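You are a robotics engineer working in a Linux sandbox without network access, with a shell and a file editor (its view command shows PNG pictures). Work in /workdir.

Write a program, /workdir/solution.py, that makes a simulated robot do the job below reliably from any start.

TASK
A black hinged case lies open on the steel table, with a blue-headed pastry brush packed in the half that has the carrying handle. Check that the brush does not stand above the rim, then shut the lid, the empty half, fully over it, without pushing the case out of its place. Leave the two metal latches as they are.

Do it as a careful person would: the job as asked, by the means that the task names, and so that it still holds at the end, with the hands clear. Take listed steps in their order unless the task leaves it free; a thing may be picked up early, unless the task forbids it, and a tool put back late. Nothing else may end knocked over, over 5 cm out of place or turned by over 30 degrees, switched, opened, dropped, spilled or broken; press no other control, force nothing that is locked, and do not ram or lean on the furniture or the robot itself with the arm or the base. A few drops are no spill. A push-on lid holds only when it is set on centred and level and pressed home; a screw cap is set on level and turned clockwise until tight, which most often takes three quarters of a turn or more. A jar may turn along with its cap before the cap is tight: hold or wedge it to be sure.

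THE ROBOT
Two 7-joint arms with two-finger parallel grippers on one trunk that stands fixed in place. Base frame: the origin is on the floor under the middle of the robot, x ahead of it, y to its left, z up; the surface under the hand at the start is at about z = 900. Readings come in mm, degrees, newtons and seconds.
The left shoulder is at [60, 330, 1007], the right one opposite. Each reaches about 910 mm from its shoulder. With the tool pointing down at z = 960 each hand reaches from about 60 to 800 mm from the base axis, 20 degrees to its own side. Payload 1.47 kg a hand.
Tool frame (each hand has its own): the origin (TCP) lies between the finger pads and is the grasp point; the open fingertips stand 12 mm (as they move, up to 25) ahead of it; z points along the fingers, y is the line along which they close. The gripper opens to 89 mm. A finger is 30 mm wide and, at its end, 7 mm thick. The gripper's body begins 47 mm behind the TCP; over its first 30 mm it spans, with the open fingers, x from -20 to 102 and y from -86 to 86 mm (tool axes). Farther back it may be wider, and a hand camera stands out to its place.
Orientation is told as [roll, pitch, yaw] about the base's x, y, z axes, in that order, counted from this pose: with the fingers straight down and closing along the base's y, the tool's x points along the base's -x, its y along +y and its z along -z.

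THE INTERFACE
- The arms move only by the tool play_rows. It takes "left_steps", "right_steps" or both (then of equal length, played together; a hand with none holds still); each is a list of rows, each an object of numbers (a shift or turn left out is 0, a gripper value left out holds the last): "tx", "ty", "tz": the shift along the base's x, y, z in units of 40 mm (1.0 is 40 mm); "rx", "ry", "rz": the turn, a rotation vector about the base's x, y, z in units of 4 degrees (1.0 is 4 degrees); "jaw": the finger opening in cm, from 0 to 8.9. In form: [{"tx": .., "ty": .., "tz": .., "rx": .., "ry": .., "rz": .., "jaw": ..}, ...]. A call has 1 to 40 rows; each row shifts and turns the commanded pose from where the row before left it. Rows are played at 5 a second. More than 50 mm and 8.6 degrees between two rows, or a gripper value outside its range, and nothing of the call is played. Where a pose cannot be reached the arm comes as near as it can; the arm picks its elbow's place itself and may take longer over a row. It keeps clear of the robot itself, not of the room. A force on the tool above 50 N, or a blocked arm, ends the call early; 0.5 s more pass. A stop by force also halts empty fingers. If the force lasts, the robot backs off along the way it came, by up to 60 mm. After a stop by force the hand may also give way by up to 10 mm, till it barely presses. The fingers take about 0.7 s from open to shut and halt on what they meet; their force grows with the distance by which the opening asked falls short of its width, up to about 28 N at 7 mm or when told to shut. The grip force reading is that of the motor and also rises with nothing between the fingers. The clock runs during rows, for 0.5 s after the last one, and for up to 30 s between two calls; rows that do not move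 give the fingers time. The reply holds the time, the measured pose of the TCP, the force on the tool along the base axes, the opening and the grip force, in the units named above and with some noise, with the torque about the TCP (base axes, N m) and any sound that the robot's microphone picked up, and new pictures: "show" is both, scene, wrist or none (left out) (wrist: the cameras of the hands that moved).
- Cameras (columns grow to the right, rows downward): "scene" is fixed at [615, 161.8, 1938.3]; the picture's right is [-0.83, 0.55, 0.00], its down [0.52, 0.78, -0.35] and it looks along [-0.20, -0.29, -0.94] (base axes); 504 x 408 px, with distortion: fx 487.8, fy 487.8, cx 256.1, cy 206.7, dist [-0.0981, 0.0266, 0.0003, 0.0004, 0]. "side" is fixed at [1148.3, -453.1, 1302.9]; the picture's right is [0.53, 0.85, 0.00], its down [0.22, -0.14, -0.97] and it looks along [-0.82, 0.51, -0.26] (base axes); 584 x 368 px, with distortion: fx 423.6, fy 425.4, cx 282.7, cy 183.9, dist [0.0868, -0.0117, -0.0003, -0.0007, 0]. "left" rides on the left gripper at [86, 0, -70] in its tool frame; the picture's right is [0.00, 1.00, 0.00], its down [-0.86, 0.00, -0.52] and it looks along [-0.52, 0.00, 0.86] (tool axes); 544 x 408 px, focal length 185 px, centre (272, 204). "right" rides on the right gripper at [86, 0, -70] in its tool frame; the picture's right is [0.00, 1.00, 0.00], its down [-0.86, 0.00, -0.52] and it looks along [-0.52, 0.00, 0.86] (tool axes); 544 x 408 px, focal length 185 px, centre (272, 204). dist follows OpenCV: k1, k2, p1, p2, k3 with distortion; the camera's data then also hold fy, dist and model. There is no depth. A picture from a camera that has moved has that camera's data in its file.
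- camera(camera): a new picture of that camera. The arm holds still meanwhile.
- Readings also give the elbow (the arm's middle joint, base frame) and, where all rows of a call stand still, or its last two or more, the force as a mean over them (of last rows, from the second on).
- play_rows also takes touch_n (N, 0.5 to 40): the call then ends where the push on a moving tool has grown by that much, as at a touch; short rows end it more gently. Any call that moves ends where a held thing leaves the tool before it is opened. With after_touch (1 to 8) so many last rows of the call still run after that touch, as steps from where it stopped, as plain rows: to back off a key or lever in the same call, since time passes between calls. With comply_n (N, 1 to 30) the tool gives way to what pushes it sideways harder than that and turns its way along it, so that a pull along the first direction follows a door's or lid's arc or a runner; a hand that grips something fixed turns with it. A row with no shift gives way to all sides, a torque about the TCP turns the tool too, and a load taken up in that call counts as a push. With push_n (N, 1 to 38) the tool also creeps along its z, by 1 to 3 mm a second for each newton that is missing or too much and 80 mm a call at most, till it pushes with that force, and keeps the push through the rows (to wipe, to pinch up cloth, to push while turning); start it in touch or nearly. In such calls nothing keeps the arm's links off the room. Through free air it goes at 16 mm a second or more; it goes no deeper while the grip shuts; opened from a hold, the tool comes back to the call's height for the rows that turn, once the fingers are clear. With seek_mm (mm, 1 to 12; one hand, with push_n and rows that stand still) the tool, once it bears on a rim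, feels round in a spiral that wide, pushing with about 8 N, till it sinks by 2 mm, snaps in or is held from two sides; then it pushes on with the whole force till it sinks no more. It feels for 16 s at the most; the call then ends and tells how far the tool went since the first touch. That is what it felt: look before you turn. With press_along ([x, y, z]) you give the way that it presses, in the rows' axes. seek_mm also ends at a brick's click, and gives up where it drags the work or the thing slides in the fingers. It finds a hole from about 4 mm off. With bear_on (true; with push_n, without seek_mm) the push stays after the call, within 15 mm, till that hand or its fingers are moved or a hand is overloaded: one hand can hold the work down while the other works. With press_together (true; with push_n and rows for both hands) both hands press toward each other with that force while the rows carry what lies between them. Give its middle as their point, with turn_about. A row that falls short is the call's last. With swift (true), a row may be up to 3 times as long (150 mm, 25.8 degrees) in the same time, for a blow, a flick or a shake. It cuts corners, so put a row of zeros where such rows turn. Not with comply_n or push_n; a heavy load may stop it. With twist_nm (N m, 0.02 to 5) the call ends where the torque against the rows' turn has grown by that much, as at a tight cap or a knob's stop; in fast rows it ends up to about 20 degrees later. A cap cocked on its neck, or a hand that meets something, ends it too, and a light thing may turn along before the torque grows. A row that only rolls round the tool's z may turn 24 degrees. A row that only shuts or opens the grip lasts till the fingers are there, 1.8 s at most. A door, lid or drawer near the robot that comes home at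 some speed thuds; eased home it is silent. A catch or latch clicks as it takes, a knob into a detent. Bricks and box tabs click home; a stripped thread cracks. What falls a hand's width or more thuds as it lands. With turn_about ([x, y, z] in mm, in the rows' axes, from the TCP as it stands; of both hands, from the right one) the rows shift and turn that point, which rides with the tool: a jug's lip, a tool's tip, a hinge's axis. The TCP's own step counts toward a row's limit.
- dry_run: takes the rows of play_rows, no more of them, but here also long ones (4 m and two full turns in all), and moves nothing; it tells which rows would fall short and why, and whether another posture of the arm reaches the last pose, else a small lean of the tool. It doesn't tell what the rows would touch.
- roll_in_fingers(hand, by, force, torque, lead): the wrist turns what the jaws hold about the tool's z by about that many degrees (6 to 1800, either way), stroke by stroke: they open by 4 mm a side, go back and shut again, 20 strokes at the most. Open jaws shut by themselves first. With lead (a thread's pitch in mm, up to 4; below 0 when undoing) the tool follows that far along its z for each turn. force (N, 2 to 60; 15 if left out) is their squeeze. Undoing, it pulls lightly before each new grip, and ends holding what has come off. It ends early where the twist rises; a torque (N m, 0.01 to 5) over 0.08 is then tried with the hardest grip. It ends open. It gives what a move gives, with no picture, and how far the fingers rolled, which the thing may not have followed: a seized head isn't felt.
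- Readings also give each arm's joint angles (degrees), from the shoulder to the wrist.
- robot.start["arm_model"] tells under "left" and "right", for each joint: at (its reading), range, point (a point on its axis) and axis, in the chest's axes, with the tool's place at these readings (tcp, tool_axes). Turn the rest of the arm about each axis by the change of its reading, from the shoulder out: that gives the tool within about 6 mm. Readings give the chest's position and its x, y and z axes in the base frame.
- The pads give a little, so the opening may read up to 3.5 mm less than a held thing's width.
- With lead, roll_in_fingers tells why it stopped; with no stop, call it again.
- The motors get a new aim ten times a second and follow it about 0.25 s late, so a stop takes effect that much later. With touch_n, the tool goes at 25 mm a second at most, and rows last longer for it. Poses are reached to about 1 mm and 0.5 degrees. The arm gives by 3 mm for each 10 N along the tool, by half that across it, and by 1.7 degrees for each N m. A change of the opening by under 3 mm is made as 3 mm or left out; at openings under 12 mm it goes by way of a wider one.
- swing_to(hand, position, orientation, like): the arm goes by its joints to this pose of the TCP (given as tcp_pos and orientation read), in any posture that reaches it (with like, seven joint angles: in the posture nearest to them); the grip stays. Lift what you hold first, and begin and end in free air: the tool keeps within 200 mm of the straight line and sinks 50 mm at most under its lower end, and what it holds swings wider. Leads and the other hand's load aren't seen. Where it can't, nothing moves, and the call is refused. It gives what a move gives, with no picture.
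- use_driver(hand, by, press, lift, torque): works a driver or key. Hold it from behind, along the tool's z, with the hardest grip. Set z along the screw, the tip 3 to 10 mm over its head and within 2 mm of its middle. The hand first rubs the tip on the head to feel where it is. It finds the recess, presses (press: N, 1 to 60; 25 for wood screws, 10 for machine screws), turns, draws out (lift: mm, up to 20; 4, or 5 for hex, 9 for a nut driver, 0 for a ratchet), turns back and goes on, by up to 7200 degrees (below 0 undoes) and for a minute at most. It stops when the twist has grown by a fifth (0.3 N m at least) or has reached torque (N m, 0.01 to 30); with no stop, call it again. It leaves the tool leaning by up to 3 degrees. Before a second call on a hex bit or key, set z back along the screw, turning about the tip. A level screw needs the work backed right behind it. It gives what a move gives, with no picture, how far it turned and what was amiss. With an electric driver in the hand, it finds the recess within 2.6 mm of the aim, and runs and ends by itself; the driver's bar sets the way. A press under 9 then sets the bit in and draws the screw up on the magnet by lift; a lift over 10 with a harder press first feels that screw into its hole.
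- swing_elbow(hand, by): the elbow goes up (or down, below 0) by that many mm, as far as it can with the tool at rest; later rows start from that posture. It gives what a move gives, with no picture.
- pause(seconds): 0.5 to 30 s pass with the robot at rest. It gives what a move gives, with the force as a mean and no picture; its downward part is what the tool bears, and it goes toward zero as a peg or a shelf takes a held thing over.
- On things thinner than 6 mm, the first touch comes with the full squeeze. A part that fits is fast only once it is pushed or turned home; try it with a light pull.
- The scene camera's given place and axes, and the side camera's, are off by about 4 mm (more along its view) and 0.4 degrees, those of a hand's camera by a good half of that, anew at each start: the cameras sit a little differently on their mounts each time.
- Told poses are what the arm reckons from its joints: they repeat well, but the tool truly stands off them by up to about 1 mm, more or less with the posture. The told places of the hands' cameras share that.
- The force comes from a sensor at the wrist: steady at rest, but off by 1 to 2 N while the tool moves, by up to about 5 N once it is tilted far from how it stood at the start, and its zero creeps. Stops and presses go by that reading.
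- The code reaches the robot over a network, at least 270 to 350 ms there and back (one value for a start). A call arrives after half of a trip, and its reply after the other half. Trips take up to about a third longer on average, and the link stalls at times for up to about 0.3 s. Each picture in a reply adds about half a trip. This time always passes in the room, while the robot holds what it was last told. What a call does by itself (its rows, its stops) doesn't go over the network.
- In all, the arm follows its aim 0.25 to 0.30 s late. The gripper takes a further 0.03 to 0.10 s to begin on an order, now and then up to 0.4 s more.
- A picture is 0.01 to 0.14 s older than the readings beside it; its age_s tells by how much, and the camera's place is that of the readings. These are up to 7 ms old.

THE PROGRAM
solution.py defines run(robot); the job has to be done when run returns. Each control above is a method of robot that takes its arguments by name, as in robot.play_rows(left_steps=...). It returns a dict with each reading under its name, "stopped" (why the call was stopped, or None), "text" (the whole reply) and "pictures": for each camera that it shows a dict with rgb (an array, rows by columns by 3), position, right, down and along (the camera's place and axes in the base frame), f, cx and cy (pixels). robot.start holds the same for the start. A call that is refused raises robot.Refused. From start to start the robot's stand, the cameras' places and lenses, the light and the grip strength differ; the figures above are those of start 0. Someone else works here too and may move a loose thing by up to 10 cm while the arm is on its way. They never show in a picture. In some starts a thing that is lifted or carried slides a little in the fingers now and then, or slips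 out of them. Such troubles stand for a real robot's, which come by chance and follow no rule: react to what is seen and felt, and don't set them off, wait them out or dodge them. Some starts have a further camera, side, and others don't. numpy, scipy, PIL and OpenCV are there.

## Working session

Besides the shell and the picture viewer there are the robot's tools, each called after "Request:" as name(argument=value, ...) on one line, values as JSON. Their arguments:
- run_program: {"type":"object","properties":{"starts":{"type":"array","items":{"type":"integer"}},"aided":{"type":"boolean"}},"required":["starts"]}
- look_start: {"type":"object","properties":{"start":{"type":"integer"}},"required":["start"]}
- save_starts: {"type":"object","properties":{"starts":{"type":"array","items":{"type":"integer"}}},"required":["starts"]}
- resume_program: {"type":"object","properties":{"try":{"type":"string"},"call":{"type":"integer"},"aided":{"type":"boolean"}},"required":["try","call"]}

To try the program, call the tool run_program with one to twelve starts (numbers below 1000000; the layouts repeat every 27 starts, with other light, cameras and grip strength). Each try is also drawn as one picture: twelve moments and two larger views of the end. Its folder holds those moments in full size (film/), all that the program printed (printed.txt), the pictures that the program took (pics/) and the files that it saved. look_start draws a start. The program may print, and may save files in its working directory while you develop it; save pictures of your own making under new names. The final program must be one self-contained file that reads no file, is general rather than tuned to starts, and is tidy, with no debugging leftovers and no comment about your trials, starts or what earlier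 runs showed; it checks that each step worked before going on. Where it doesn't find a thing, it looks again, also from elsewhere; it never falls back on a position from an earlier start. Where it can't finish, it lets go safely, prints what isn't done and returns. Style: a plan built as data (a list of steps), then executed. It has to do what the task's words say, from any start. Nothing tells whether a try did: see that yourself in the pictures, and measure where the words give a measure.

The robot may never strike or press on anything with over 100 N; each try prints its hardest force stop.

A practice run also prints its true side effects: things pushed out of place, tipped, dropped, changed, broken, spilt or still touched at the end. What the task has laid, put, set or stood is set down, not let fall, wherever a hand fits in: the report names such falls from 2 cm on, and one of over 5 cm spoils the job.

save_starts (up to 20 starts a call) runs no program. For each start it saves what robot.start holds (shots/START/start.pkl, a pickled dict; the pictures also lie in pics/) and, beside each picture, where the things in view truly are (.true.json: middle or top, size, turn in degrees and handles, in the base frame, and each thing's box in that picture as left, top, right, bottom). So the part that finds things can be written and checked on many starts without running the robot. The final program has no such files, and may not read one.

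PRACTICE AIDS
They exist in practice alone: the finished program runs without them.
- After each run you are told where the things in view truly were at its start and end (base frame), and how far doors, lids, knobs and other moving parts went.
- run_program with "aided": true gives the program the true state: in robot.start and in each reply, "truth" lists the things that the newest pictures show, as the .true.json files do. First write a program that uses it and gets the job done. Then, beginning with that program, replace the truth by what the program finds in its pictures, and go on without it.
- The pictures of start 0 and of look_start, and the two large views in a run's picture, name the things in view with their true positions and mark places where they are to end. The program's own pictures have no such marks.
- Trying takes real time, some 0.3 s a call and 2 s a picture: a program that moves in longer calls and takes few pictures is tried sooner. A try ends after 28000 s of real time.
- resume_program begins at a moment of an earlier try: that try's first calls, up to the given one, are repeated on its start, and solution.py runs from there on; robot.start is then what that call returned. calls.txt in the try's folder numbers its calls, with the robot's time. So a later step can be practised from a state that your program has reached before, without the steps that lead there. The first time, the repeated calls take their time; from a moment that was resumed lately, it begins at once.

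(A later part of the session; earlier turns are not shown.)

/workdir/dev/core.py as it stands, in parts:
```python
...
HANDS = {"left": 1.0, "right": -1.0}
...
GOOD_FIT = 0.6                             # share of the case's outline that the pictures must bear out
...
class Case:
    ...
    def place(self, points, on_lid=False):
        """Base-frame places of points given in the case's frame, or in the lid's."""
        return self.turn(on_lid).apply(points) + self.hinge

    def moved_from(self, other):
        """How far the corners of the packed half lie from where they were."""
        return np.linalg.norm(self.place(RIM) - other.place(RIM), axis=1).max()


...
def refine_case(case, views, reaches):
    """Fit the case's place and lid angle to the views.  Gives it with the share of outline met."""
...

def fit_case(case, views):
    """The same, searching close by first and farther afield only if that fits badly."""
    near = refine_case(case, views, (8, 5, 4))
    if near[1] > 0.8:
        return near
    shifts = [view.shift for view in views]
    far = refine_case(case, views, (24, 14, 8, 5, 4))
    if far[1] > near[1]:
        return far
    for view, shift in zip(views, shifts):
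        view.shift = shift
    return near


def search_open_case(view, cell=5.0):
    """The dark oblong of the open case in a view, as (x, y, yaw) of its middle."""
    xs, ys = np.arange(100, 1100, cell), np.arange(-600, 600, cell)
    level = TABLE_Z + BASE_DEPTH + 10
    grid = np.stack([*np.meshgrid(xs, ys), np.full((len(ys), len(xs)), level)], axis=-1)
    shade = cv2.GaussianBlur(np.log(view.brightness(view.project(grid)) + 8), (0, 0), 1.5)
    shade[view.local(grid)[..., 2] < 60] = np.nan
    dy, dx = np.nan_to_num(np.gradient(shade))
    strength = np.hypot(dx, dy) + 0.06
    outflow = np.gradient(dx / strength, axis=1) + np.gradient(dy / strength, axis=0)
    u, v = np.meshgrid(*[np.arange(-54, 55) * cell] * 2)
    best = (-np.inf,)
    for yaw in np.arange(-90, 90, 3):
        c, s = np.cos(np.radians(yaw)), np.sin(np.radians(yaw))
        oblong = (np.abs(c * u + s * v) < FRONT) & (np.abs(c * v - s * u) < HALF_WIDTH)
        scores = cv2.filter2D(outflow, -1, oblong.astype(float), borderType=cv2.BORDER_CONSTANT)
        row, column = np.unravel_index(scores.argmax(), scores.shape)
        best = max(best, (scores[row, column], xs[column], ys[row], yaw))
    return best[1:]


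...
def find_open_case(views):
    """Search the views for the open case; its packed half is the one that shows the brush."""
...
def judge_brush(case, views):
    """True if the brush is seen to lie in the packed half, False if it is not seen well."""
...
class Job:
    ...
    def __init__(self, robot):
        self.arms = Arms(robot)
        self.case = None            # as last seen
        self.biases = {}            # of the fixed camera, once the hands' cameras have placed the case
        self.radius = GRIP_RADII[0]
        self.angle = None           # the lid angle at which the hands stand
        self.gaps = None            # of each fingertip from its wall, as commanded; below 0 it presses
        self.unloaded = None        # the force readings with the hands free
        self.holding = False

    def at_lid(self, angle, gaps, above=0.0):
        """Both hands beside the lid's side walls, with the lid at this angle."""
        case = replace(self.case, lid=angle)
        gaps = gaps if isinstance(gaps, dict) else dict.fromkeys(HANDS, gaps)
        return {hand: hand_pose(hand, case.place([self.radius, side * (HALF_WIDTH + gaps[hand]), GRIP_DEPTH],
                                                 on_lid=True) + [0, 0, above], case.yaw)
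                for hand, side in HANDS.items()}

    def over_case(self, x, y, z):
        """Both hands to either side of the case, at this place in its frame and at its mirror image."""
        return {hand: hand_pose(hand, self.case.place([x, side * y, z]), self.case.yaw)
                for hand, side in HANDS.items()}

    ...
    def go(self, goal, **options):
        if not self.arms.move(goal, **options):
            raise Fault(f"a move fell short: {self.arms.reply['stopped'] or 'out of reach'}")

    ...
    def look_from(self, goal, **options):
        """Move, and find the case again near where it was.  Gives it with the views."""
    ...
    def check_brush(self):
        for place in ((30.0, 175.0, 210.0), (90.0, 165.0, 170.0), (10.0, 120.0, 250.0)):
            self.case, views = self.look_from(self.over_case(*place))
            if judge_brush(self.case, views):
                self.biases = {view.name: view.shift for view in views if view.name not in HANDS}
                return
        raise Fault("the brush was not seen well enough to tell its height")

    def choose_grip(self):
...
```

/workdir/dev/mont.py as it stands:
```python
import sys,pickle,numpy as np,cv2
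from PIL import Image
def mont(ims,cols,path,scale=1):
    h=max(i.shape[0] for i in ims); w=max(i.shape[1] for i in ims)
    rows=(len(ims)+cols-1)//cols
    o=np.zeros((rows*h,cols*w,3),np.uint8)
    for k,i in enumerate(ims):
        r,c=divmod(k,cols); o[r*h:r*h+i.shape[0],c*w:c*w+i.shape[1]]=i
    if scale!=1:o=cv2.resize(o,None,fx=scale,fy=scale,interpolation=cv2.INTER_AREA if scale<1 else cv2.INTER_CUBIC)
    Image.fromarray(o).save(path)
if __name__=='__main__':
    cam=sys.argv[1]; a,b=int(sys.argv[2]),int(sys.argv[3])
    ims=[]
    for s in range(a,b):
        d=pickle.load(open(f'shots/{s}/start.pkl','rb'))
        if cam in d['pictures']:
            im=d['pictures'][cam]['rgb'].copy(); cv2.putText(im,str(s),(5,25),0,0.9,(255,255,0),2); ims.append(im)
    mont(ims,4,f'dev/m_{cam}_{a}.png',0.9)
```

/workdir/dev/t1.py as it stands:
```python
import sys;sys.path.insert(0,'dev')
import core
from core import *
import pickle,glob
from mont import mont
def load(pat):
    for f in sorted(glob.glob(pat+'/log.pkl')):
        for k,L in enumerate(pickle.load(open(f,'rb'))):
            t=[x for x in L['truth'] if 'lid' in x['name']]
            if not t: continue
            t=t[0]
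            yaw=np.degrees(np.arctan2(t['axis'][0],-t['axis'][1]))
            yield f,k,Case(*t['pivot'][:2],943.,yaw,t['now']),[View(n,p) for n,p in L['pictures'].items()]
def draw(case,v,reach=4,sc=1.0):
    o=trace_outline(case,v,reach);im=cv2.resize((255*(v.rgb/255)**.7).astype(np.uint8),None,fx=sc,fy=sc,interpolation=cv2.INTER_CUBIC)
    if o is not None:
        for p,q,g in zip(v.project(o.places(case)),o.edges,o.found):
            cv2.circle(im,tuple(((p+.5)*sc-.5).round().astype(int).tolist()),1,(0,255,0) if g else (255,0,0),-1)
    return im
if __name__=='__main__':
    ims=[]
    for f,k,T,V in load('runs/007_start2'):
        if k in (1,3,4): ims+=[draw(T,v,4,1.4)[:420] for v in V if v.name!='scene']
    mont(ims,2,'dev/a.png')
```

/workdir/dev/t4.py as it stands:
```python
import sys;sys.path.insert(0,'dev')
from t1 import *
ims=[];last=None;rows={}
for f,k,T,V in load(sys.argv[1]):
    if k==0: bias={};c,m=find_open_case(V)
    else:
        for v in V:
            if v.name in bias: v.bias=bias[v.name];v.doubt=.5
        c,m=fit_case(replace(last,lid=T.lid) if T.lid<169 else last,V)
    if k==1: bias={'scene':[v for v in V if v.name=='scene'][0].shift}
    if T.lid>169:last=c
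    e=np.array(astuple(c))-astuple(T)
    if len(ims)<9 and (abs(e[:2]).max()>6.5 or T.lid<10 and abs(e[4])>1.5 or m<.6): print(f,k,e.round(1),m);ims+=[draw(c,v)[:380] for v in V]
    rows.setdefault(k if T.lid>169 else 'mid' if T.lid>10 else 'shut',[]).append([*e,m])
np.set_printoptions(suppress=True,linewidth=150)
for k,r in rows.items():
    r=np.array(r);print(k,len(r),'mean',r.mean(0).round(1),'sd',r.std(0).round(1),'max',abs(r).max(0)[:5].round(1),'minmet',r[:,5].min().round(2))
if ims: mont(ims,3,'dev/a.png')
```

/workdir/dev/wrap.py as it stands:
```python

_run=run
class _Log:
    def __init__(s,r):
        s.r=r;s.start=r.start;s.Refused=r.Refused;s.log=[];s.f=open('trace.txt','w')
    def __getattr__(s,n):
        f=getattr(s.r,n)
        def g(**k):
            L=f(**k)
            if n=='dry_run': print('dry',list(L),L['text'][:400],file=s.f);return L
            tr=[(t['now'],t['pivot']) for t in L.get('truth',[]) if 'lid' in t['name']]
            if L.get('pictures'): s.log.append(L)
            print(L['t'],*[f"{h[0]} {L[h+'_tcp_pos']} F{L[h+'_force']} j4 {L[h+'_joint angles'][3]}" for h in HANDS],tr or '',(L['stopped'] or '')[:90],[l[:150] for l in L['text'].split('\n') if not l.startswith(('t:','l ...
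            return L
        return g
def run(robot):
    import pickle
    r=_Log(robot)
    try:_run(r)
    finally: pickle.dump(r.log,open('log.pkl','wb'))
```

```bash
cd /workdir; python dev/t4.py 'runs/00[789]*'; python dev/t4.py 'runs/009_start8'
```

```text
runs/008_start9/log.pkl 3 [11.5  4.1  0.   0.3 -3.2] 0.8151260504201681
runs/008_start9/log.pkl 4 [-7.9  3.8 -0.2 -0.1 -3.5] 0.5054347826086957
runs/008_start9/log.pkl 5 [-0.   3.2  0.1  0.2  2.3] 0.740506329113924
0 12 mean [-1.4  0.4 -0.4 -0.  -0.   1. ] sd [1.  2.  0.4 0.1 0.4 0. ] max [2.5 3.6 1.7 0.3 0.7] minmet 0.85
1 12 mean [-1.4  1.  -0.4 -0.   0.1  0.9] sd [1.3 1.5 0.6 0.1 0.5 0. ] max [3.4 3.4 2.3 0.2 1.1] minmet 0.81
2 12 mean [-1.2  1.9 -0.   0.   0.3  0.8] sd [1.2 3.5 0.1 0.2 0.8 0.1] max [ 2.4 12.4  0.2  0.5  2.1] minmet 0.66
3 12 mean [-0.3  1.9 -0.   0.   0.7  0.9] sd [3.7 3.5 0.1 0.2 1.6 0.1] max [11.5 12.2  0.1  0.4  3.4] minmet 0.75
mid 12 mean [-1.3  1.3 -0.4 -0.1 -0.1  0.9] sd [2.7 3.  0.7 0.2 1.  0.1] max [ 7.9 10.   2.8  0.5  3.5] minmet 0.51
shut 14 mean [ 0.4  0.7  0.  -0.1  0.1  0.9] sd [1.6 1.7 0.2 0.2 0.8 0.1] max [3.6 3.3 0.3 0.6 2.3] minmet 0.71
4 2 mean [-1.3  7.4 -0.   0.4  0.7  0.8] sd [1.4 4.4 0.  0.1 0.  0.1] max [ 2.8 11.8  0.   0.5  0.7] minmet 0.68
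runs/009_start8/log.pkl 2 [-2.  12.4 -0.1  0.2 -1.4] 0.8307692307692308
runs/009_start8/log.pkl 3 [-2.1 12.2 -0.1  0.3 -1. ] 0.8461538461538461
runs/009_start8/log.pkl 4 [-2.8 11.8 -0.   0.5  0.7] 0.680327868852459
0 1 mean [-2.5  2.1 -0.1  0.2 -0.4  1. ] sd [0. 0. 0. 0. 0. 0.] max [2.5 2.1 0.1 0.2 0.4] minmet 1.0
1 1 mean [-3.4  2.4 -0.1  0.1  0.1  0.8] sd [0. 0. 0. 0. 0. 0.] max [3.4 2.4 0.1 0.1 0.1] minmet 0.81
2 1 mean [-2.  12.4 -0.1  0.2 -1.4  0.8] sd [0. 0. 0. 0. 0. 0.] max [ 2.  12.4  0.1  0.2  1.4] minmet 0.83
3 1 mean [-2.1 12.2 -0.1  0.3 -1.   0.8] sd [0. 0. 0. 0. 0. 0.] max [ 2.1 12.2  0.1  0.3  1. ] minmet 0.85
4 1 mean [-2.8 11.8 -0.   0.5  0.7  0.7] sd [0. 0. 0. 0. 0. 0.] max [ 2.8 11.8  0.   0.5  0.7] minmet 0.68
mid 1 mean [-3.  10.  -0.1  0.4  0.1  1. ] sd [0. 0. 0. 0. 0. 0.] max [ 3.  10.   0.1  0.4  0.1] minmet 0.96
shut 1 mean [-0.   0.   0.2  0.1 -0.1  0.7] sd [0. 0. 0. 0. 0. 0.] max [0.  0.  0.2 0.1 0.1] minmet 0.71
```

View /workdir/dev/a.png

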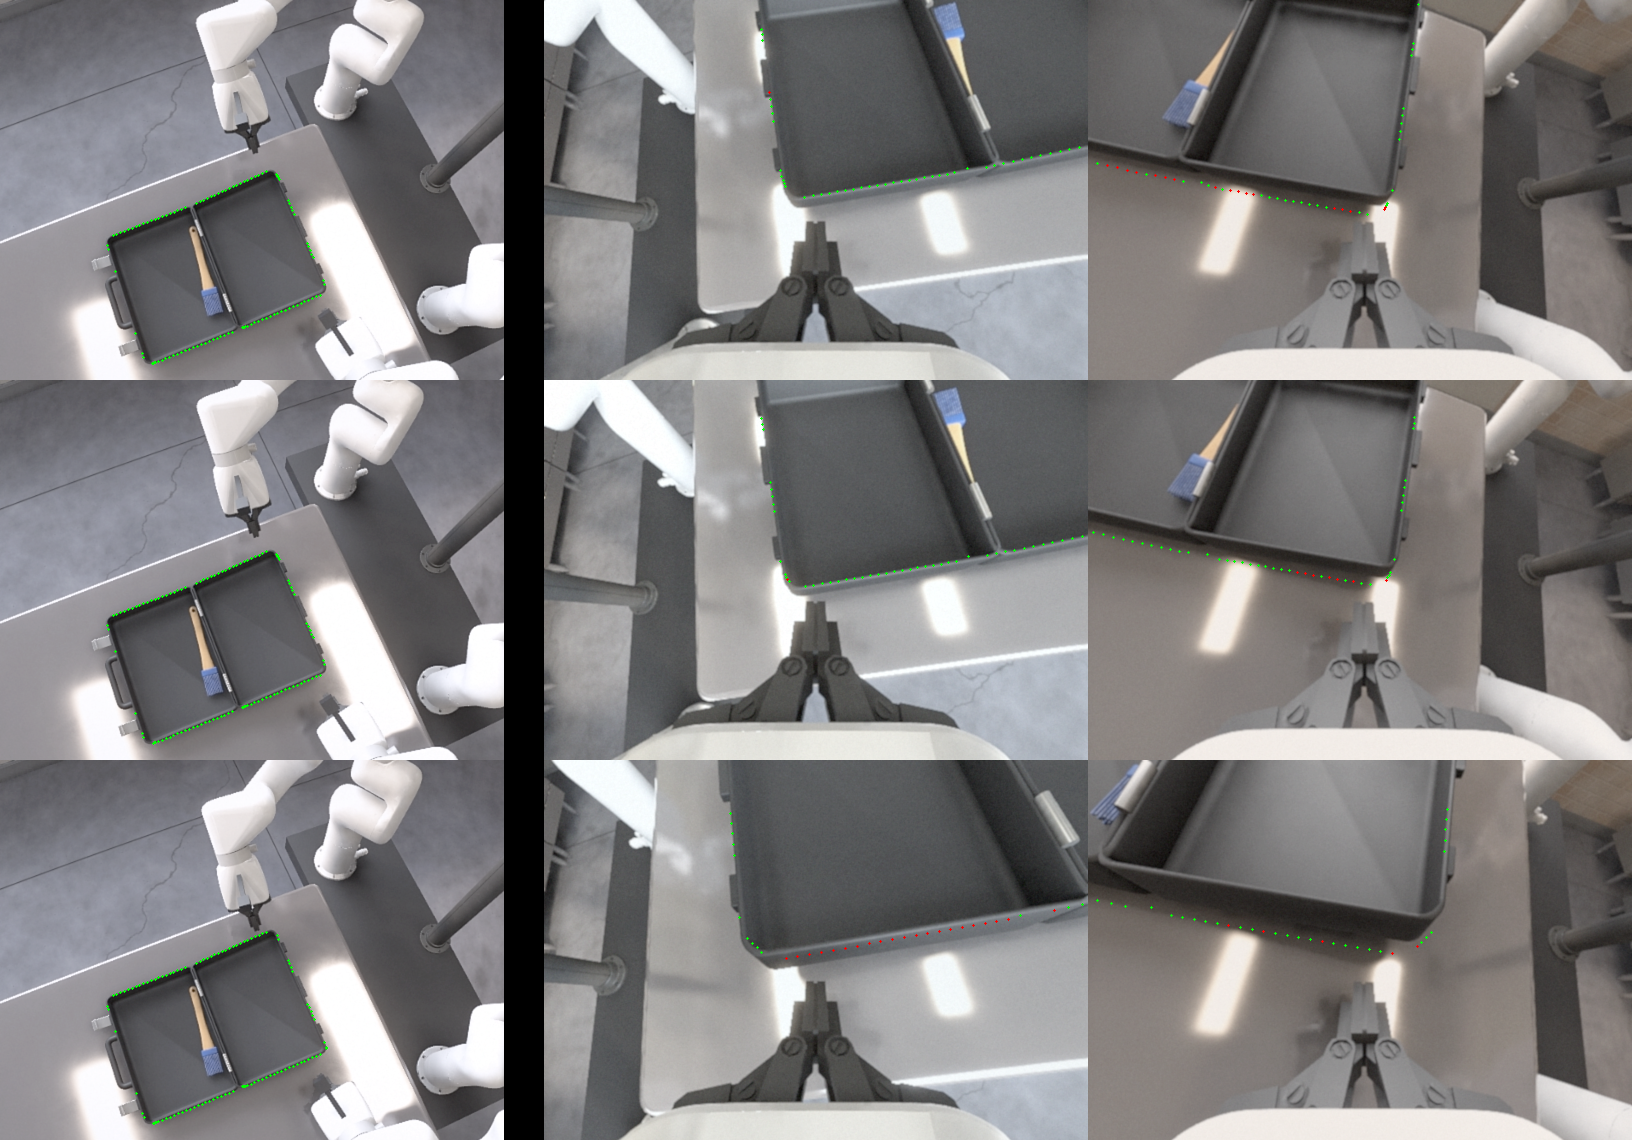

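```bash
cd /workdir; cat > dev/t5.py <<'EOF'
import sys;sys.path.insert(0,'dev')
from t1 import *
np.set_printoptions(suppress=True,linewidth=150,precision=1)
for f,k,T,V in load(sys.argv[1]):
    if k==0: bias={};c,m=find_open_case(V);print(f,[v.name for v in V])
    elif k==1:
        c,m=fit_case(c,V);bias={v.name:v.shift for v in V if v.name not in HANDS};c1=c
        print('  inspect',np.array(astuple(c))-astuple(T),round(m,2),bias)
    if k>=1 and T.lid>169:
        S=[v for v in V if v.name in bias]
        for v in S: v.bias=v.shift=bias[v.name];v.doubt=.5
        c2,m2=fit_case(c1,S)
        print('   ',k,np.array(astuple(c2))-astuple(c1),round(c2.moved_from(c1),1),round(m2,2))
EOF
python dev/t5.py 'runs/00[789]*'
```

```text
runs/007_start0/log.pkl ['scene', 'right', 'left']
  inspect [-2.1 -0.3 -0.4 -0.2 -0. ] 0.93 {'scene': array([-3.3, -0.7, 10.8])}
    1 [ 0.   0.   0.4 -0.1  0.3] 0.5 0.93
    2 [ 0.1  0.2  0.4 -0.2 -0.1] 0.7 0.97
    3 [ 0.2  0.2  0.4 -0.2 -0.2] 0.8 0.95
runs/007_start2/log.pkl ['scene', 'right', 'left']
  inspect [ 0.   3.1 -0.4  0.1  0.9] 0.96 {'scene': array([-5.8, -0.4, -0.9])}
    1 [ 0.3  0.   0.3  0.3 -0.7] 1.5 1.0
    2 [ 0.3  0.   0.3  0.3 -0.6] 1.5 1.0
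    3 [ 0.3  0.1  0.3  0.3 -0.7] 1.5 1.0
    4 [ 0.3  0.1  0.3  0.3 -1.2] 1.4 1.0
runs/007_start4/log.pkl ['scene', 'right', 'left']
  inspect [-1.4  1.2 -2.3 -0.2  0.2] 0.96 {'scene': array([2.8, 2.3, 7.4])}
    1 [0.  0.  2.1 0.1 1.1] 2.2 1.0
    2 [0.  0.1 2.1 0.1 0.7] 2.1 1.0
    3 [-0.   0.1  2.1  0.1  0.8] 2.1 1.0
runs/008_start17/log.pkl ['scene', 'right', 'left']
  inspect [-1.9  0.2  0.2  0.2 -0. ] 0.94 {'scene': array([-9.3, 10.2, -7.1])}
    1 [ 0.2 -0.2 -0.2 -0.4  0. ] 1.8 0.94
    2 [ 0.2 -0.1 -0.2 -0.4 -0. ] 1.8 0.96
    3 [ 0.2 -0.1 -0.2 -0.3  0.2] 1.7 0.95
runs/008_start22/log.pkl ['scene', 'right', 'left']
  inspect [-0.6  1.2 -0.5 -0.2 -0.3] 0.97 {'scene': array([-5.3, -5.4,  1.7])}
    1 [ 0.1  0.   0.6 -0.2  1.4] 1.2 0.97
    2 [ 0.1  0.1  0.6 -0.2  0.7] 1.1 1.0
    3 [ 0.  -0.   0.6 -0.2  0.1] 1.0 0.98
runs/008_start25/log.pkl ['scene', 'right', 'left']
  inspect [ 1.7  2.8 -0.4  0.1 -0.1] 0.98 {'scene': array([ 1.9, -3. ,  0.9])}
    1 [-0.1  0.1  0.3 -0.  -0.2] 0.4 1.0
    2 [-0.1  0.   0.4 -0.  -0.3] 0.4 1.0
    3 [-0.3  0.1  0.4 -0.  -0.4] 0.6 1.0
runs/008_start5/log.pkl ['scene', 'right', 'left']
  inspect [-1.4 -0.7 -0.2  0.  -0.3] 0.97 {'scene': array([-3.6, -3.1, -1.4])}
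    1 [ 0.  -0.1  0.2  0.1 -0.1] 0.3 0.99
    2 [-0.1  0.4  0.2 -0.   1.1] 0.5 0.92
    3 [0.1 0.4 0.2 0.  0.1] 0.4 0.97
runs/008_start7/log.pkl ['scene', 'right', 'left']
  inspect [-1.4  0.2 -0.2 -0.   0.3] 0.9 {'scene': array([-4.1, -6.5,  3.4])}
    1 [ 0.2  0.1  0.2  0.1 -0.6] 0.7 0.82
    2 [-0.  -0.2  0.2  0.2  0.5] 0.6 0.74
    3 [ 0.  -0.2  0.1  0.2 -0.1] 0.6 0.71
runs/008_start9/log.pkl ['scene', 'right', 'left']
  inspect [-2.   3.4 -0.2  0.2 -0.5] 0.86 {'scene': array([-0.4, -2.5,  3.1])}
    1 [14.1  0.1  0.1  0.4  2. ] 15.1 1.0
    2 [14.1  0.1  0.1  0.4  2. ] 15.1 1.0
    3 [14.1  0.   0.1  0.4  2.1] 15.1 1.0
runs/009_start10/log.pkl ['scene', 'right', 'left']
  inspect [-2.1 -1.5 -0.3 -0.2  1.1] 0.94 {'scene': array([-3.4, -7.2,  3.7])}
    1 [-0.2  0.1  0.4  0.3  0.6] 1.7 0.97
    2 [-0.1  0.2  0.4  0.3  0.5] 1.7 1.0
    3 [-0.1  0.2  0.4  0.3  0.4] 1.7 1.0
runs/009_start3/log.pkl ['scene', 'right', 'left']
  inspect [-2.4  0.2 -0.2 -0.1  0.3] 0.88 {'scene': array([-2.7, -3.5,  5. ])}
    1 [-0.1  0.1  0.2  0.1  0.3] 0.8 0.81
    2 [-0.1  0.1  0.2  0.1  0.1] 0.8 0.81
    3 [ 0.   0.1  0.2  0.2 -0.1] 0.8 0.81
runs/009_start8/log.pkl ['scene', 'right', 'left']
  inspect [-3.4  2.4 -0.1  0.1  0.1] 0.81 {'scene': array([-6.4,  0.6,  2. ])}
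    1 [ 0.5  9.6  0.1  0.3 -0.2] 10.8 1.0
    2 [ 0.7  9.8  0.1  0.2 -0.7] 10.7 1.0
    3 [ 0.7  9.8  0.1  0.2 -0.6] 10.8 1.0
    4 [0.5 9.6 0.1 0.3 0.1] 10.9 1.0
```

```bash
cd /workdir; python - <<'EOF'
p='dev/core.py';s=open(p).read()
s=s.replace('''def fit_case(case, views):
    """The same, searching close by first and farther afield only if that fits badly."""
    near = refine_case(case, views, (8, 5, 4))
    if near[1] > 0.8:
''','''def fit_case(case, views, enough=0.8):
    """The same, searching close by first and farther afield only if too little is met."""
    near = refine_case(case, views, (8, 5, 4))
    if near[1] > enough:
''')
s=s.replace('''def search_open_case(view, cell=5.0):''','''def align_fixed_views(case, views):
    """Shift each fixed camera until it shows the case at its known place.  Gives the shifts."""
    biases = {}
    for view in views:
        if view.name not in HANDS:
            alone, met = fit_case(case, [view], enough=1.0)
            if met >= GOOD_FIT:
                biases[view.name] = view.shift = view.shift + case.hinge - alone.hinge
    return biases


def search_open_case(view, cell=5.0):''')
s=s.replace('''            self.case, views = self.look_from(self.over_case(*place))
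            if judge_brush(self.case, views):
                self.biases = {view.name: view.shift for view in views if view.name not in HANDS}
                return
''','''            self.case, views = self.look_from(self.over_case(*place))
            biases = align_fixed_views(self.case, views)
            if judge_brush(self.case, views):
                self.biases = biases
                return
''')
s=s.replace('''        self.holding = False
        self.go(self.at_lid(self.angle, 3.0), stride=1.5)
        self.go(self.at_lid(self.angle, 28.0), stride=8.0)
        self.gaps = None
''','''        self.holding = False
        middle = (self.gaps["left"] - self.gaps["right"]) / 2
        for gap, stride in ((4.0, 1.5), (28.0, 8.0)):
            self.go(self.at_lid(self.angle, {hand: gap + side * middle for hand, side in HANDS.items()}), stride=stride)
        self.gaps = None
''')
open(p,'w').write(s)
p='dev/t4.py';s=open(p).read()
s=s.replace("bias={'scene':[v for v in V if v.name=='scene'][0].shift}","bias=align_fixed_views(c,V)")
open(p,'w').write(s)
EOF
time python dev/t4.py 'runs/00[789]*'
```

```text
runs/008_start9/log.pkl 5 [-0.1  3.2  0.1  0.3  2.5] 0.9559748427672956
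0 12 mean [-1.4  0.4 -0.4 -0.  -0.   1. ] sd [1.  2.  0.4 0.1 0.4 0. ] max [2.5 3.6 1.7 0.3 0.7] minmet 0.85
1 12 mean [-1.4  1.  -0.4 -0.   0.1  0.9] sd [1.3 1.5 0.6 0.1 0.5 0. ] max [3.4 3.4 2.3 0.2 1.1] minmet 0.81
2 12 mean [-1.4  1.1 -0.1  0.   0.9  0.8] sd [1.3 1.5 0.1 0.3 1.1 0.1] max [3.2 3.3 0.2 0.5 3.3] minmet 0.7
3 12 mean [-1.6  1.1 -0.   0.   1.4  0.9] sd [1.2 1.5 0.  0.3 1.1 0.1] max [3.2 3.4 0.1 0.5 3.5] minmet 0.75
mid 12 mean [-0.8  0.5 -0.5 -0.1  0.1  0.9] sd [1.8 1.5 0.8 0.2 0.2 0. ] max [3.4 3.6 3.1 0.5 0.4] minmet 0.81
shut 14 mean [ 0.3  0.8  0.  -0.   0.1  0.9] sd [1.6 1.9 0.2 0.2 0.8 0. ] max [3.7 3.9 0.4 0.5 2.5] minmet 0.86
4 2 mean [-1.7  2.7 -0.   0.4  0.8  0.9] sd [1.6 0.4 0.  0.1 0.2 0. ] max [3.2 3.  0.  0.5 1. ] minmet 0.91
real	2m5.431s
user	2m1.982s
sys	0m0.352s
```

```bash
cd /workdir; cat dev/core.py dev/wrap.py > solution.py; python -c "import ast;ast.parse(open('solution.py').read())"
```

```text
(no output)
```

Request:
run_program(starts=[11,12,13,14,15,16,18,19,20,21,23,24], aided=true)

```text
start 11: the program ran to its end; ended at 126 s after 44 calls; force stops 0; side effects: none; picture: runs/010_start11/film.png
truly, at the start (base frame, mm): thermometer case lid middle [456.0, 30.0, 929.0], turned to 170.0 degrees (shut 0.0, open 170.0); pastry brush middle [589.0, 28.0, 909.0], turned 84.0 degrees
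truly, at the end (base frame, mm): thermometer case lid middle [673.0, 30.0, 975.0], turned to -0.0 degrees (shut 0.0, open 170.0); pastry brush middle [593.0, 28.0, 909.0], turned 85.0 degrees; thermometer case middle [689.0, 30.0, 923.0], turned 2.0 degrees; front case latch middle [804.0, 131.0, 927.0], turned to 80.0 degrees (shut 0.0, open 80.0); rear case latch middle [805.0, -69.0, 927.0], turned to 80.0 degrees (shut 0.0, open 80.0)
truly, parts that move: thermometer case lid turns from 0 (shut) to 170 (open) degrees: 170 at the start, -0 to 170 on the way, -0 at the end; rear case latch turns from 0 (shut) to 80 (open) degrees: 80 at the start, 80 to 80 on the way, 80 at the end; front case latch turns from 0 (shut) to 80 (open) degrees: 80 at the start, 80 to 80 on the way, 80 at the end
The top of the brush is 19 mm below the rim.
The top of the brush is 21 mm below the rim.
The lid is down, and the case lies 6 mm from where it was.
The lid's top is level to 0.1 degrees.
Done: the lid is shut over the brush and the hands are clear.

start 12: the program ran to its end; ended at 120 s after 43 calls; force stops 0; side effects: none; picture: runs/010_start12/film.png
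truly, at the start (base frame, mm): thermometer case lid middle [456.0, -20.0, 929.0], turned to 170.0 degrees (shut 0.0, open 170.0); pastry brush middle [589.0, -22.0, 909.0], turned 84.0 degrees
truly, at the end (base frame, mm): thermometer case lid middle [671.0, -19.0, 975.0], turned to -0.0 degrees (shut 0.0, open 170.0); pastry brush middle [592.0, -21.0, 909.0], turned 84.0 degrees; thermometer case middle [687.0, -19.0, 923.0], turned 2.0 degrees; rear case latch middle [803.0, -119.0, 927.0], turned to 80.0 degrees (shut 0.0, open 80.0); front case latch middle [802.0, 81.0, 927.0], turned to 80.0 degrees (shut 0.0, open 80.0)
truly, parts that move: thermometer case lid turns from 0 (shut) to 170 (open) degrees: 170 at the start, -0 to 170 on the way, -0 at the end; rear case latch turns from 0 (shut) to 80 (open) degrees: 80 at the start, 80 to 80 on the way, 80 at the end; front case latch turns from 0 (shut) to 80 (open) degrees: 80 at the start, 80 to 80 on the way, 80 at the end
The top of the brush is 20 mm below the rim.
The top of the brush is 20 mm below the rim.
The lid is down, and the case lies 3 mm from where it was.
The lid's top is level to 0.1 degrees.
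Done: the lid is shut over the brush and the hands are clear.

start 13: the program ran to its end; ended at 127 s after 45 calls; force stops 0; side effects: none; picture: runs/010_start13/film.png
truly, at the start (base frame, mm): thermometer case lid middle [456.0, 30.0, 929.0], turned to 170.0 degrees (shut 0.0, open 170.0); pastry brush middle [589.0, 28.0, 909.0], turned 84.0 degrees; thermometer case middle [685.0, 30.0, 923.0], turned 0.0 degrees
truly, at the end (base frame, mm): thermometer case lid middle [670.0, 30.0, 975.0], turned to -0.0 degrees (shut 0.0, open 170.0); pastry brush middle [591.0, 28.0, 909.0], turned 84.0 degrees; thermometer case middle [686.0, 30.0, 923.0], turned 2.0 degrees; front case latch middle [802.0, 131.0, 927.0], turned to 80.0 degrees (shut 0.0, open 80.0); rear case latch middle [802.0, -69.0, 927.0], turned to 80.0 degrees (shut 0.0, open 80.0)
truly, parts that move: thermometer case lid turns from 0 (shut) to 170 (open) degrees: 170 at the start, -0 to 170 on the way, -0 at the end; rear case latch turns from 0 (shut) to 80 (open) degrees: 80 at the start, 80 to 80 on the way, 80 at the end; front case latch turns from 0 (shut) to 80 (open) degrees: 80 at the start, 80 to 80 on the way, 80 at the end
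The top of the brush is 20 mm below the rim.
The top of the brush is 22 mm below the rim.
The lid is down, and the case lies 4 mm from where it was.
The lid's top is level to 0.0 degrees.
Done: the lid is shut over the brush and the hands are clear.

start 14: the program ran to its end; ended at 129 s after 46 calls; force stops 0; side effects: none; picture: runs/010_start14/film.png
truly, at the start (base frame, mm): thermometer case lid middle [456.0, -20.0, 929.0], turned to 170.0 degrees (shut 0.0, open 170.0)
truly, at the end (base frame, mm): thermometer case lid middle [673.0, -22.0, 975.0], turned to -0.0 degrees (shut 0.0, open 170.0); pastry brush middle [594.0, -23.0, 909.0], turned 84.0 degrees; thermometer case middle [689.0, -22.0, 923.0], turned 1.0 degrees; rear case latch middle [803.0, -123.0, 927.0], turned to 80.0 degrees (shut 0.0, open 80.0); front case latch middle [806.0, 77.0, 927.0], turned to 80.0 degrees (shut 0.0, open 80.0)
truly, parts that move: thermometer case lid turns from 0 (shut) to 170 (open) degrees: 170 at the start, -0 to 170 on the way, -0 at the end; rear case latch turns from 0 (shut) to 80 (open) degrees: 80 at the start, 80 to 80 on the way, 80 at the end; front case latch turns from 0 (shut) to 80 (open) degrees: 80 at the start, 80 to 80 on the way, 80 at the end
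The top of the brush is 21 mm below the rim.
The top of the brush is 21 mm below the rim.
The lid is down, and the case lies 6 mm from where it was.
The lid's top is level to 0.0 degrees.
Done: the lid is shut over the brush and the hands are clear.

start 15: the program ran to its end; ended at 121 s after 43 calls; force stops 0; side effects: none; picture: runs/010_start15/film.png
truly, at the start (base frame, mm): thermometer case lid middle [456.0, 30.0, 929.0], turned to 170.0 degrees (shut 0.0, open 170.0); pastry brush middle [589.0, 28.0, 909.0], turned 84.0 degrees
truly, at the end (base frame, mm): thermometer case lid middle [671.0, 29.0, 975.0], turned to -0.0 degrees (shut 0.0, open 170.0); pastry brush middle [591.0, 27.0, 909.0], turned 84.0 degrees; thermometer case middle [687.0, 29.0, 923.0], turned 2.0 degrees; front case latch middle [803.0, 128.0, 927.0], turned to 80.0 degrees (shut 0.0, open 80.0); rear case latch middle [802.0, -72.0, 927.0], turned to 80.0 degrees (shut 0.0, open 80.0)
truly, parts that move: thermometer case lid turns from 0 (shut) to 170 (open) degrees: 170 at the start, 0 to 170 on the way, -0 at the end; front case latch turns from 0 (shut) to 80 (open) degrees: 80 at the start, 80 to 80 on the way, 80 at the end; rear case latch turns from 0 (shut) to 80 (open) degrees: 80 at the start, 80 to 80 on the way, 80 at the end
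The top of the brush is 18 mm below the rim.
The top of the brush is 21 mm below the rim.
The lid is down, and the case lies 3 mm from where it was.
The lid's top is level to 0.0 degrees.
Done: the lid is shut over the brush and the hands are clear.

start 16: the program ran to its end; ended at 127 s after 43 calls; force stops 0; side effects: none; picture: runs/010_start16/film.png
truly, at the start (base frame, mm): thermometer case lid middle [456.0, -20.0, 929.0], turned to 170.0 degrees (shut 0.0, open 170.0); pastry brush middle [589.0, -22.0, 909.0], turned 84.0 degrees
truly, at the end (base frame, mm): thermometer case lid middle [673.0, -20.0, 975.0], turned to -0.0 degrees (shut 0.0, open 170.0); pastry brush middle [593.0, -22.0, 909.0], turned 84.0 degrees; thermometer case middle [689.0, -20.0, 923.0], turned 2.0 degrees; rear case latch middle [804.0, -120.0, 927.0], turned to 80.0 degrees (shut 0.0, open 80.0); front case latch middle [804.0, 80.0, 927.0], turned to 80.0 degrees (shut 0.0, open 80.0)
truly, parts that move: thermometer case lid turns from 0 (shut) to 170 (open) degrees: 170 at the start, -0 to 170 on the way, -0 at the end; rear case latch turns from 0 (shut) to 80 (open) degrees: 80 at the start, 80 to 80 on the way, 80 at the end; front case latch turns from 0 (shut) to 80 (open) degrees: 80 at the start, 80 to 80 on the way, 80 at the end
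The top of the brush is 20 mm below the rim.
The top of the brush is 21 mm below the rim.
The lid is down, and the case lies 6 mm from where it was.
The lid's top is level to 0.1 degrees.
Done: the lid is shut over the brush and the hands are clear.

start 18: the program ran to its end; ended at 134 s after 45 calls; force stops 0; side effects: none; picture: runs/010_start18/film.png
truly, at the start (base frame, mm): thermometer case lid middle [456.0, -20.0, 929.0], turned to 170.0 degrees (shut 0.0, open 170.0)
truly, at the end (base frame, mm): thermometer case lid middle [674.0, -21.0, 975.0], turned to -0.0 degrees (shut 0.0, open 170.0); pastry brush middle [594.0, -23.0, 909.0], turned 84.0 degrees; thermometer case middle [690.0, -21.0, 923.0], turned 2.0 degrees; rear case latch middle [805.0, -121.0, 927.0], turned to 80.0 degrees (shut 0.0, open 80.0); front case latch middle [805.0, 79.0, 927.0], turned to 80.0 degrees (shut 0.0, open 80.0)
truly, parts that move: thermometer case lid turns from 0 (shut) to 170 (open) degrees: 170 at the start, 0 to 170 on the way, -0 at the end; rear case latch turns from 0 (shut) to 80 (open) degrees: 80 at the start, 80 to 80 on the way, 80 at the end; front case latch turns from 0 (shut) to 80 (open) degrees: 80 at the start, 80 to 80 on the way, 80 at the end
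The top of the brush is 21 mm below the rim.
The top of the brush is 21 mm below the rim.
The lid is down, and the case lies 8 mm from where it was.
The lid's top is level to 0.1 degrees.
Done: the lid is shut over the brush and the hands are clear.

start 19: the program ran to its end; ended at 120 s after 41 calls; force stops 0; side effects: none; picture: runs/010_start19/film.png
truly, at the start (base frame, mm): thermometer case lid middle [456.0, 30.0, 929.0], turned to 170.0 degrees (shut 0.0, open 170.0); pastry brush middle [589.0, 28.0, 909.0], turned 84.0 degrees
truly, at the end (base frame, mm): thermometer case lid middle [671.0, 29.0, 975.0], turned to -0.0 degrees (shut 0.0, open 170.0); pastry brush middle [591.0, 27.0, 909.0], turned 85.0 degrees; thermometer case middle [687.0, 29.0, 923.0], turned 2.0 degrees; front case latch middle [801.0, 130.0, 927.0], turned to 80.0 degrees (shut 0.0, open 80.0); rear case latch middle [803.0, -70.0, 927.0], turned to 80.0 degrees (shut 0.0, open 80.0)
truly, parts that move: thermometer case lid turns from 0 (shut) to 170 (open) degrees: 170 at the start, -0 to 170 on the way, -0 at the end; rear case latch turns from 0 (shut) to 80 (open) degrees: 80 at the start, 80 to 80 on the way, 80 at the end; front case latch turns from 0 (shut) to 80 (open) degrees: 80 at the start, 80 to 80 on the way, 80 at the end
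The top of the brush is 18 mm below the rim.
The top of the brush is 20 mm below the rim.
The lid is down, and the case lies 3 mm from where it was.
The lid's top is level to 0.1 degrees.
Done: the lid is shut over the brush and the hands are clear.

start 20: the program ran to its end; ended at 121 s after 42 calls; force stops 0; side effects: none; picture: runs/010_start20/film.png
truly, at the start (base frame, mm): thermometer case lid middle [456.0, -20.0, 929.0], turned to 170.0 degrees (shut 0.0, open 170.0); pastry brush middle [589.0, -22.0, 909.0], turned 84.0 degrees
truly, at the end (base frame, mm): thermometer case lid middle [676.0, -18.0, 975.0], turned to -0.0 degrees (shut 0.0, open 170.0); pastry brush middle [596.0, -20.0, 909.0], turned 84.0 degrees; thermometer case middle [692.0, -18.0, 923.0], turned 2.0 degrees; rear case latch middle [807.0, -118.0, 927.0], turned to 80.0 degrees (shut 0.0, open 80.0); front case latch middle [807.0, 82.0, 927.0], turned to 80.0 degrees (shut 0.0, open 80.0)
truly, parts that move: thermometer case lid turns from 0 (shut) to 170 (open) degrees: 170 at the start, -0 to 170 on the way, -0 at the end; rear case latch turns from 0 (shut) to 80 (open) degrees: 80 at the start, 80 to 80 on the way, 80 at the end; front case latch turns from 0 (shut) to 80 (open) degrees: 80 at the start, 80 to 80 on the way, 80 at the end
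The top of the brush is 21 mm below the rim.
The top of the brush is 20 mm below the rim.
The lid is down, and the case lies 8 mm from where it was.
The lid's top is level to 0.2 degrees.
Done: the lid is shut over the brush and the hands are clear.

start 21: the program ran to its end; ended at 122 s after 42 calls; force stops 0; side effects: none; picture: runs/010_start21/film.png
truly, at the start (base frame, mm): thermometer case lid middle [456.0, 30.0, 929.0], turned to 170.0 degrees (shut 0.0, open 170.0)
truly, at the end (base frame, mm): thermometer case lid middle [671.0, 33.0, 975.0], turned to -0.0 degrees (shut 0.0, open 170.0); pastry brush middle [591.0, 30.0, 909.0], turned 85.0 degrees; thermometer case middle [687.0, 33.0, 923.0], turned 2.0 degrees; front case latch middle [801.0, 134.0, 927.0], turned to 80.0 degrees (shut 0.0, open 80.0); rear case latch middle [803.0, -66.0, 927.0], turned to 80.0 degrees (shut 0.0, open 80.0)
truly, parts that move: thermometer case lid turns from 0 (shut) to 170 (open) degrees: 170 at the start, -0 to 170 on the way, -0 at the end; rear case latch turns from 0 (shut) to 80 (open) degrees: 80 at the start, 80 to 80 on the way, 80 at the end; front case latch turns from 0 (shut) to 80 (open) degrees: 80 at the start, 80 to 80 on the way, 80 at the end
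The top of the brush is 20 mm below the rim.
The top of the brush is 20 mm below the rim.
The lid is down, and the case lies 4 mm from where it was.
The lid's top is level to 0.1 degrees.
Done: the lid is shut over the brush and the hands are clear.

start 23: the program ran to its end; ended at 118 s after 42 calls; force stops 0; side effects: none; picture: runs/010_start23/film.png
truly, at the start (base frame, mm): thermometer case lid middle [456.0, 30.0, 929.0], turned to 170.0 degrees (shut 0.0, open 170.0); pastry brush middle [589.0, 28.0, 909.0], turned 84.0 degrees; thermometer case middle [685.0, 30.0, 923.0], turned 0.0 degrees
truly, at the end (base frame, mm): thermometer case lid middle [674.0, 28.0, 975.0], turned to -0.0 degrees (shut 0.0, open 170.0); pastry brush middle [594.0, 27.0, 909.0], turned 84.0 degrees; thermometer case middle [690.0, 28.0, 923.0], turned 2.0 degrees; front case latch middle [806.0, 128.0, 927.0], turned to 80.0 degrees (shut 0.0, open 80.0); rear case latch middle [805.0, -72.0, 927.0], turned to 80.0 degrees (shut 0.0, open 80.0)
truly, parts that move: thermometer case lid turns from 0 (shut) to 170 (open) degrees: 170 at the start, -0 to 170 on the way, -0 at the end; rear case latch turns from 0 (shut) to 80 (open) degrees: 80 at the start, 80 to 80 on the way, 80 at the end; front case latch turns from 0 (shut) to 80 (open) degrees: 80 at the start, 80 to 80 on the way, 80 at the end
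The top of the brush is 20 mm below the rim.
The top of the brush is 22 mm below the rim.
The lid is down, and the case lies 6 mm from where it was.
The lid's top is level to 0.2 degrees.
Done: the lid is shut over the brush and the hands are clear.

start 24: the program ran to its end; ended at 122 s after 42 calls; force stops 0; side effects: none; picture: runs/010_start24/film.png
truly, at the start (base frame, mm): thermometer case lid middle [456.0, -20.0, 929.0], turned to 170.0 degrees (shut 0.0, open 170.0); pastry brush middle [589.0, -22.0, 909.0], turned 84.0 degrees
truly, at the end (base frame, mm): thermometer case lid middle [678.0, -16.0, 975.0], turned to -0.0 degrees (shut 0.0, open 170.0); pastry brush middle [598.0, -18.0, 909.0], turned 84.0 degrees; thermometer case middle [694.0, -16.0, 923.0], turned 2.0 degrees; rear case latch middle [809.0, -117.0, 927.0], turned to 80.0 degrees (shut 0.0, open 80.0); front case latch middle [810.0, 83.0, 927.0], turned to 80.0 degrees (shut 0.0, open 80.0)
truly, parts that move: thermometer case lid turns from 0 (shut) to 170 (open) degrees: 170 at the start, -0 to 170 on the way, -0 at the end; rear case latch turns from 0 (shut) to 80 (open) degrees: 80 at the start, 80 to 80 on the way, 80 at the end; front case latch turns from 0 (shut) to 80 (open) degrees: 80 at the start, 80 to 80 on the way, 80 at the end
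The top of the brush is 20 mm below the rim.
The top of the brush is 21 mm below the rim.
The lid is down, and the case lies 12 mm from where it was.
The lid's top is level to 0.1 degrees.
Done: the lid is shut over the brush and the hands are clear.
```

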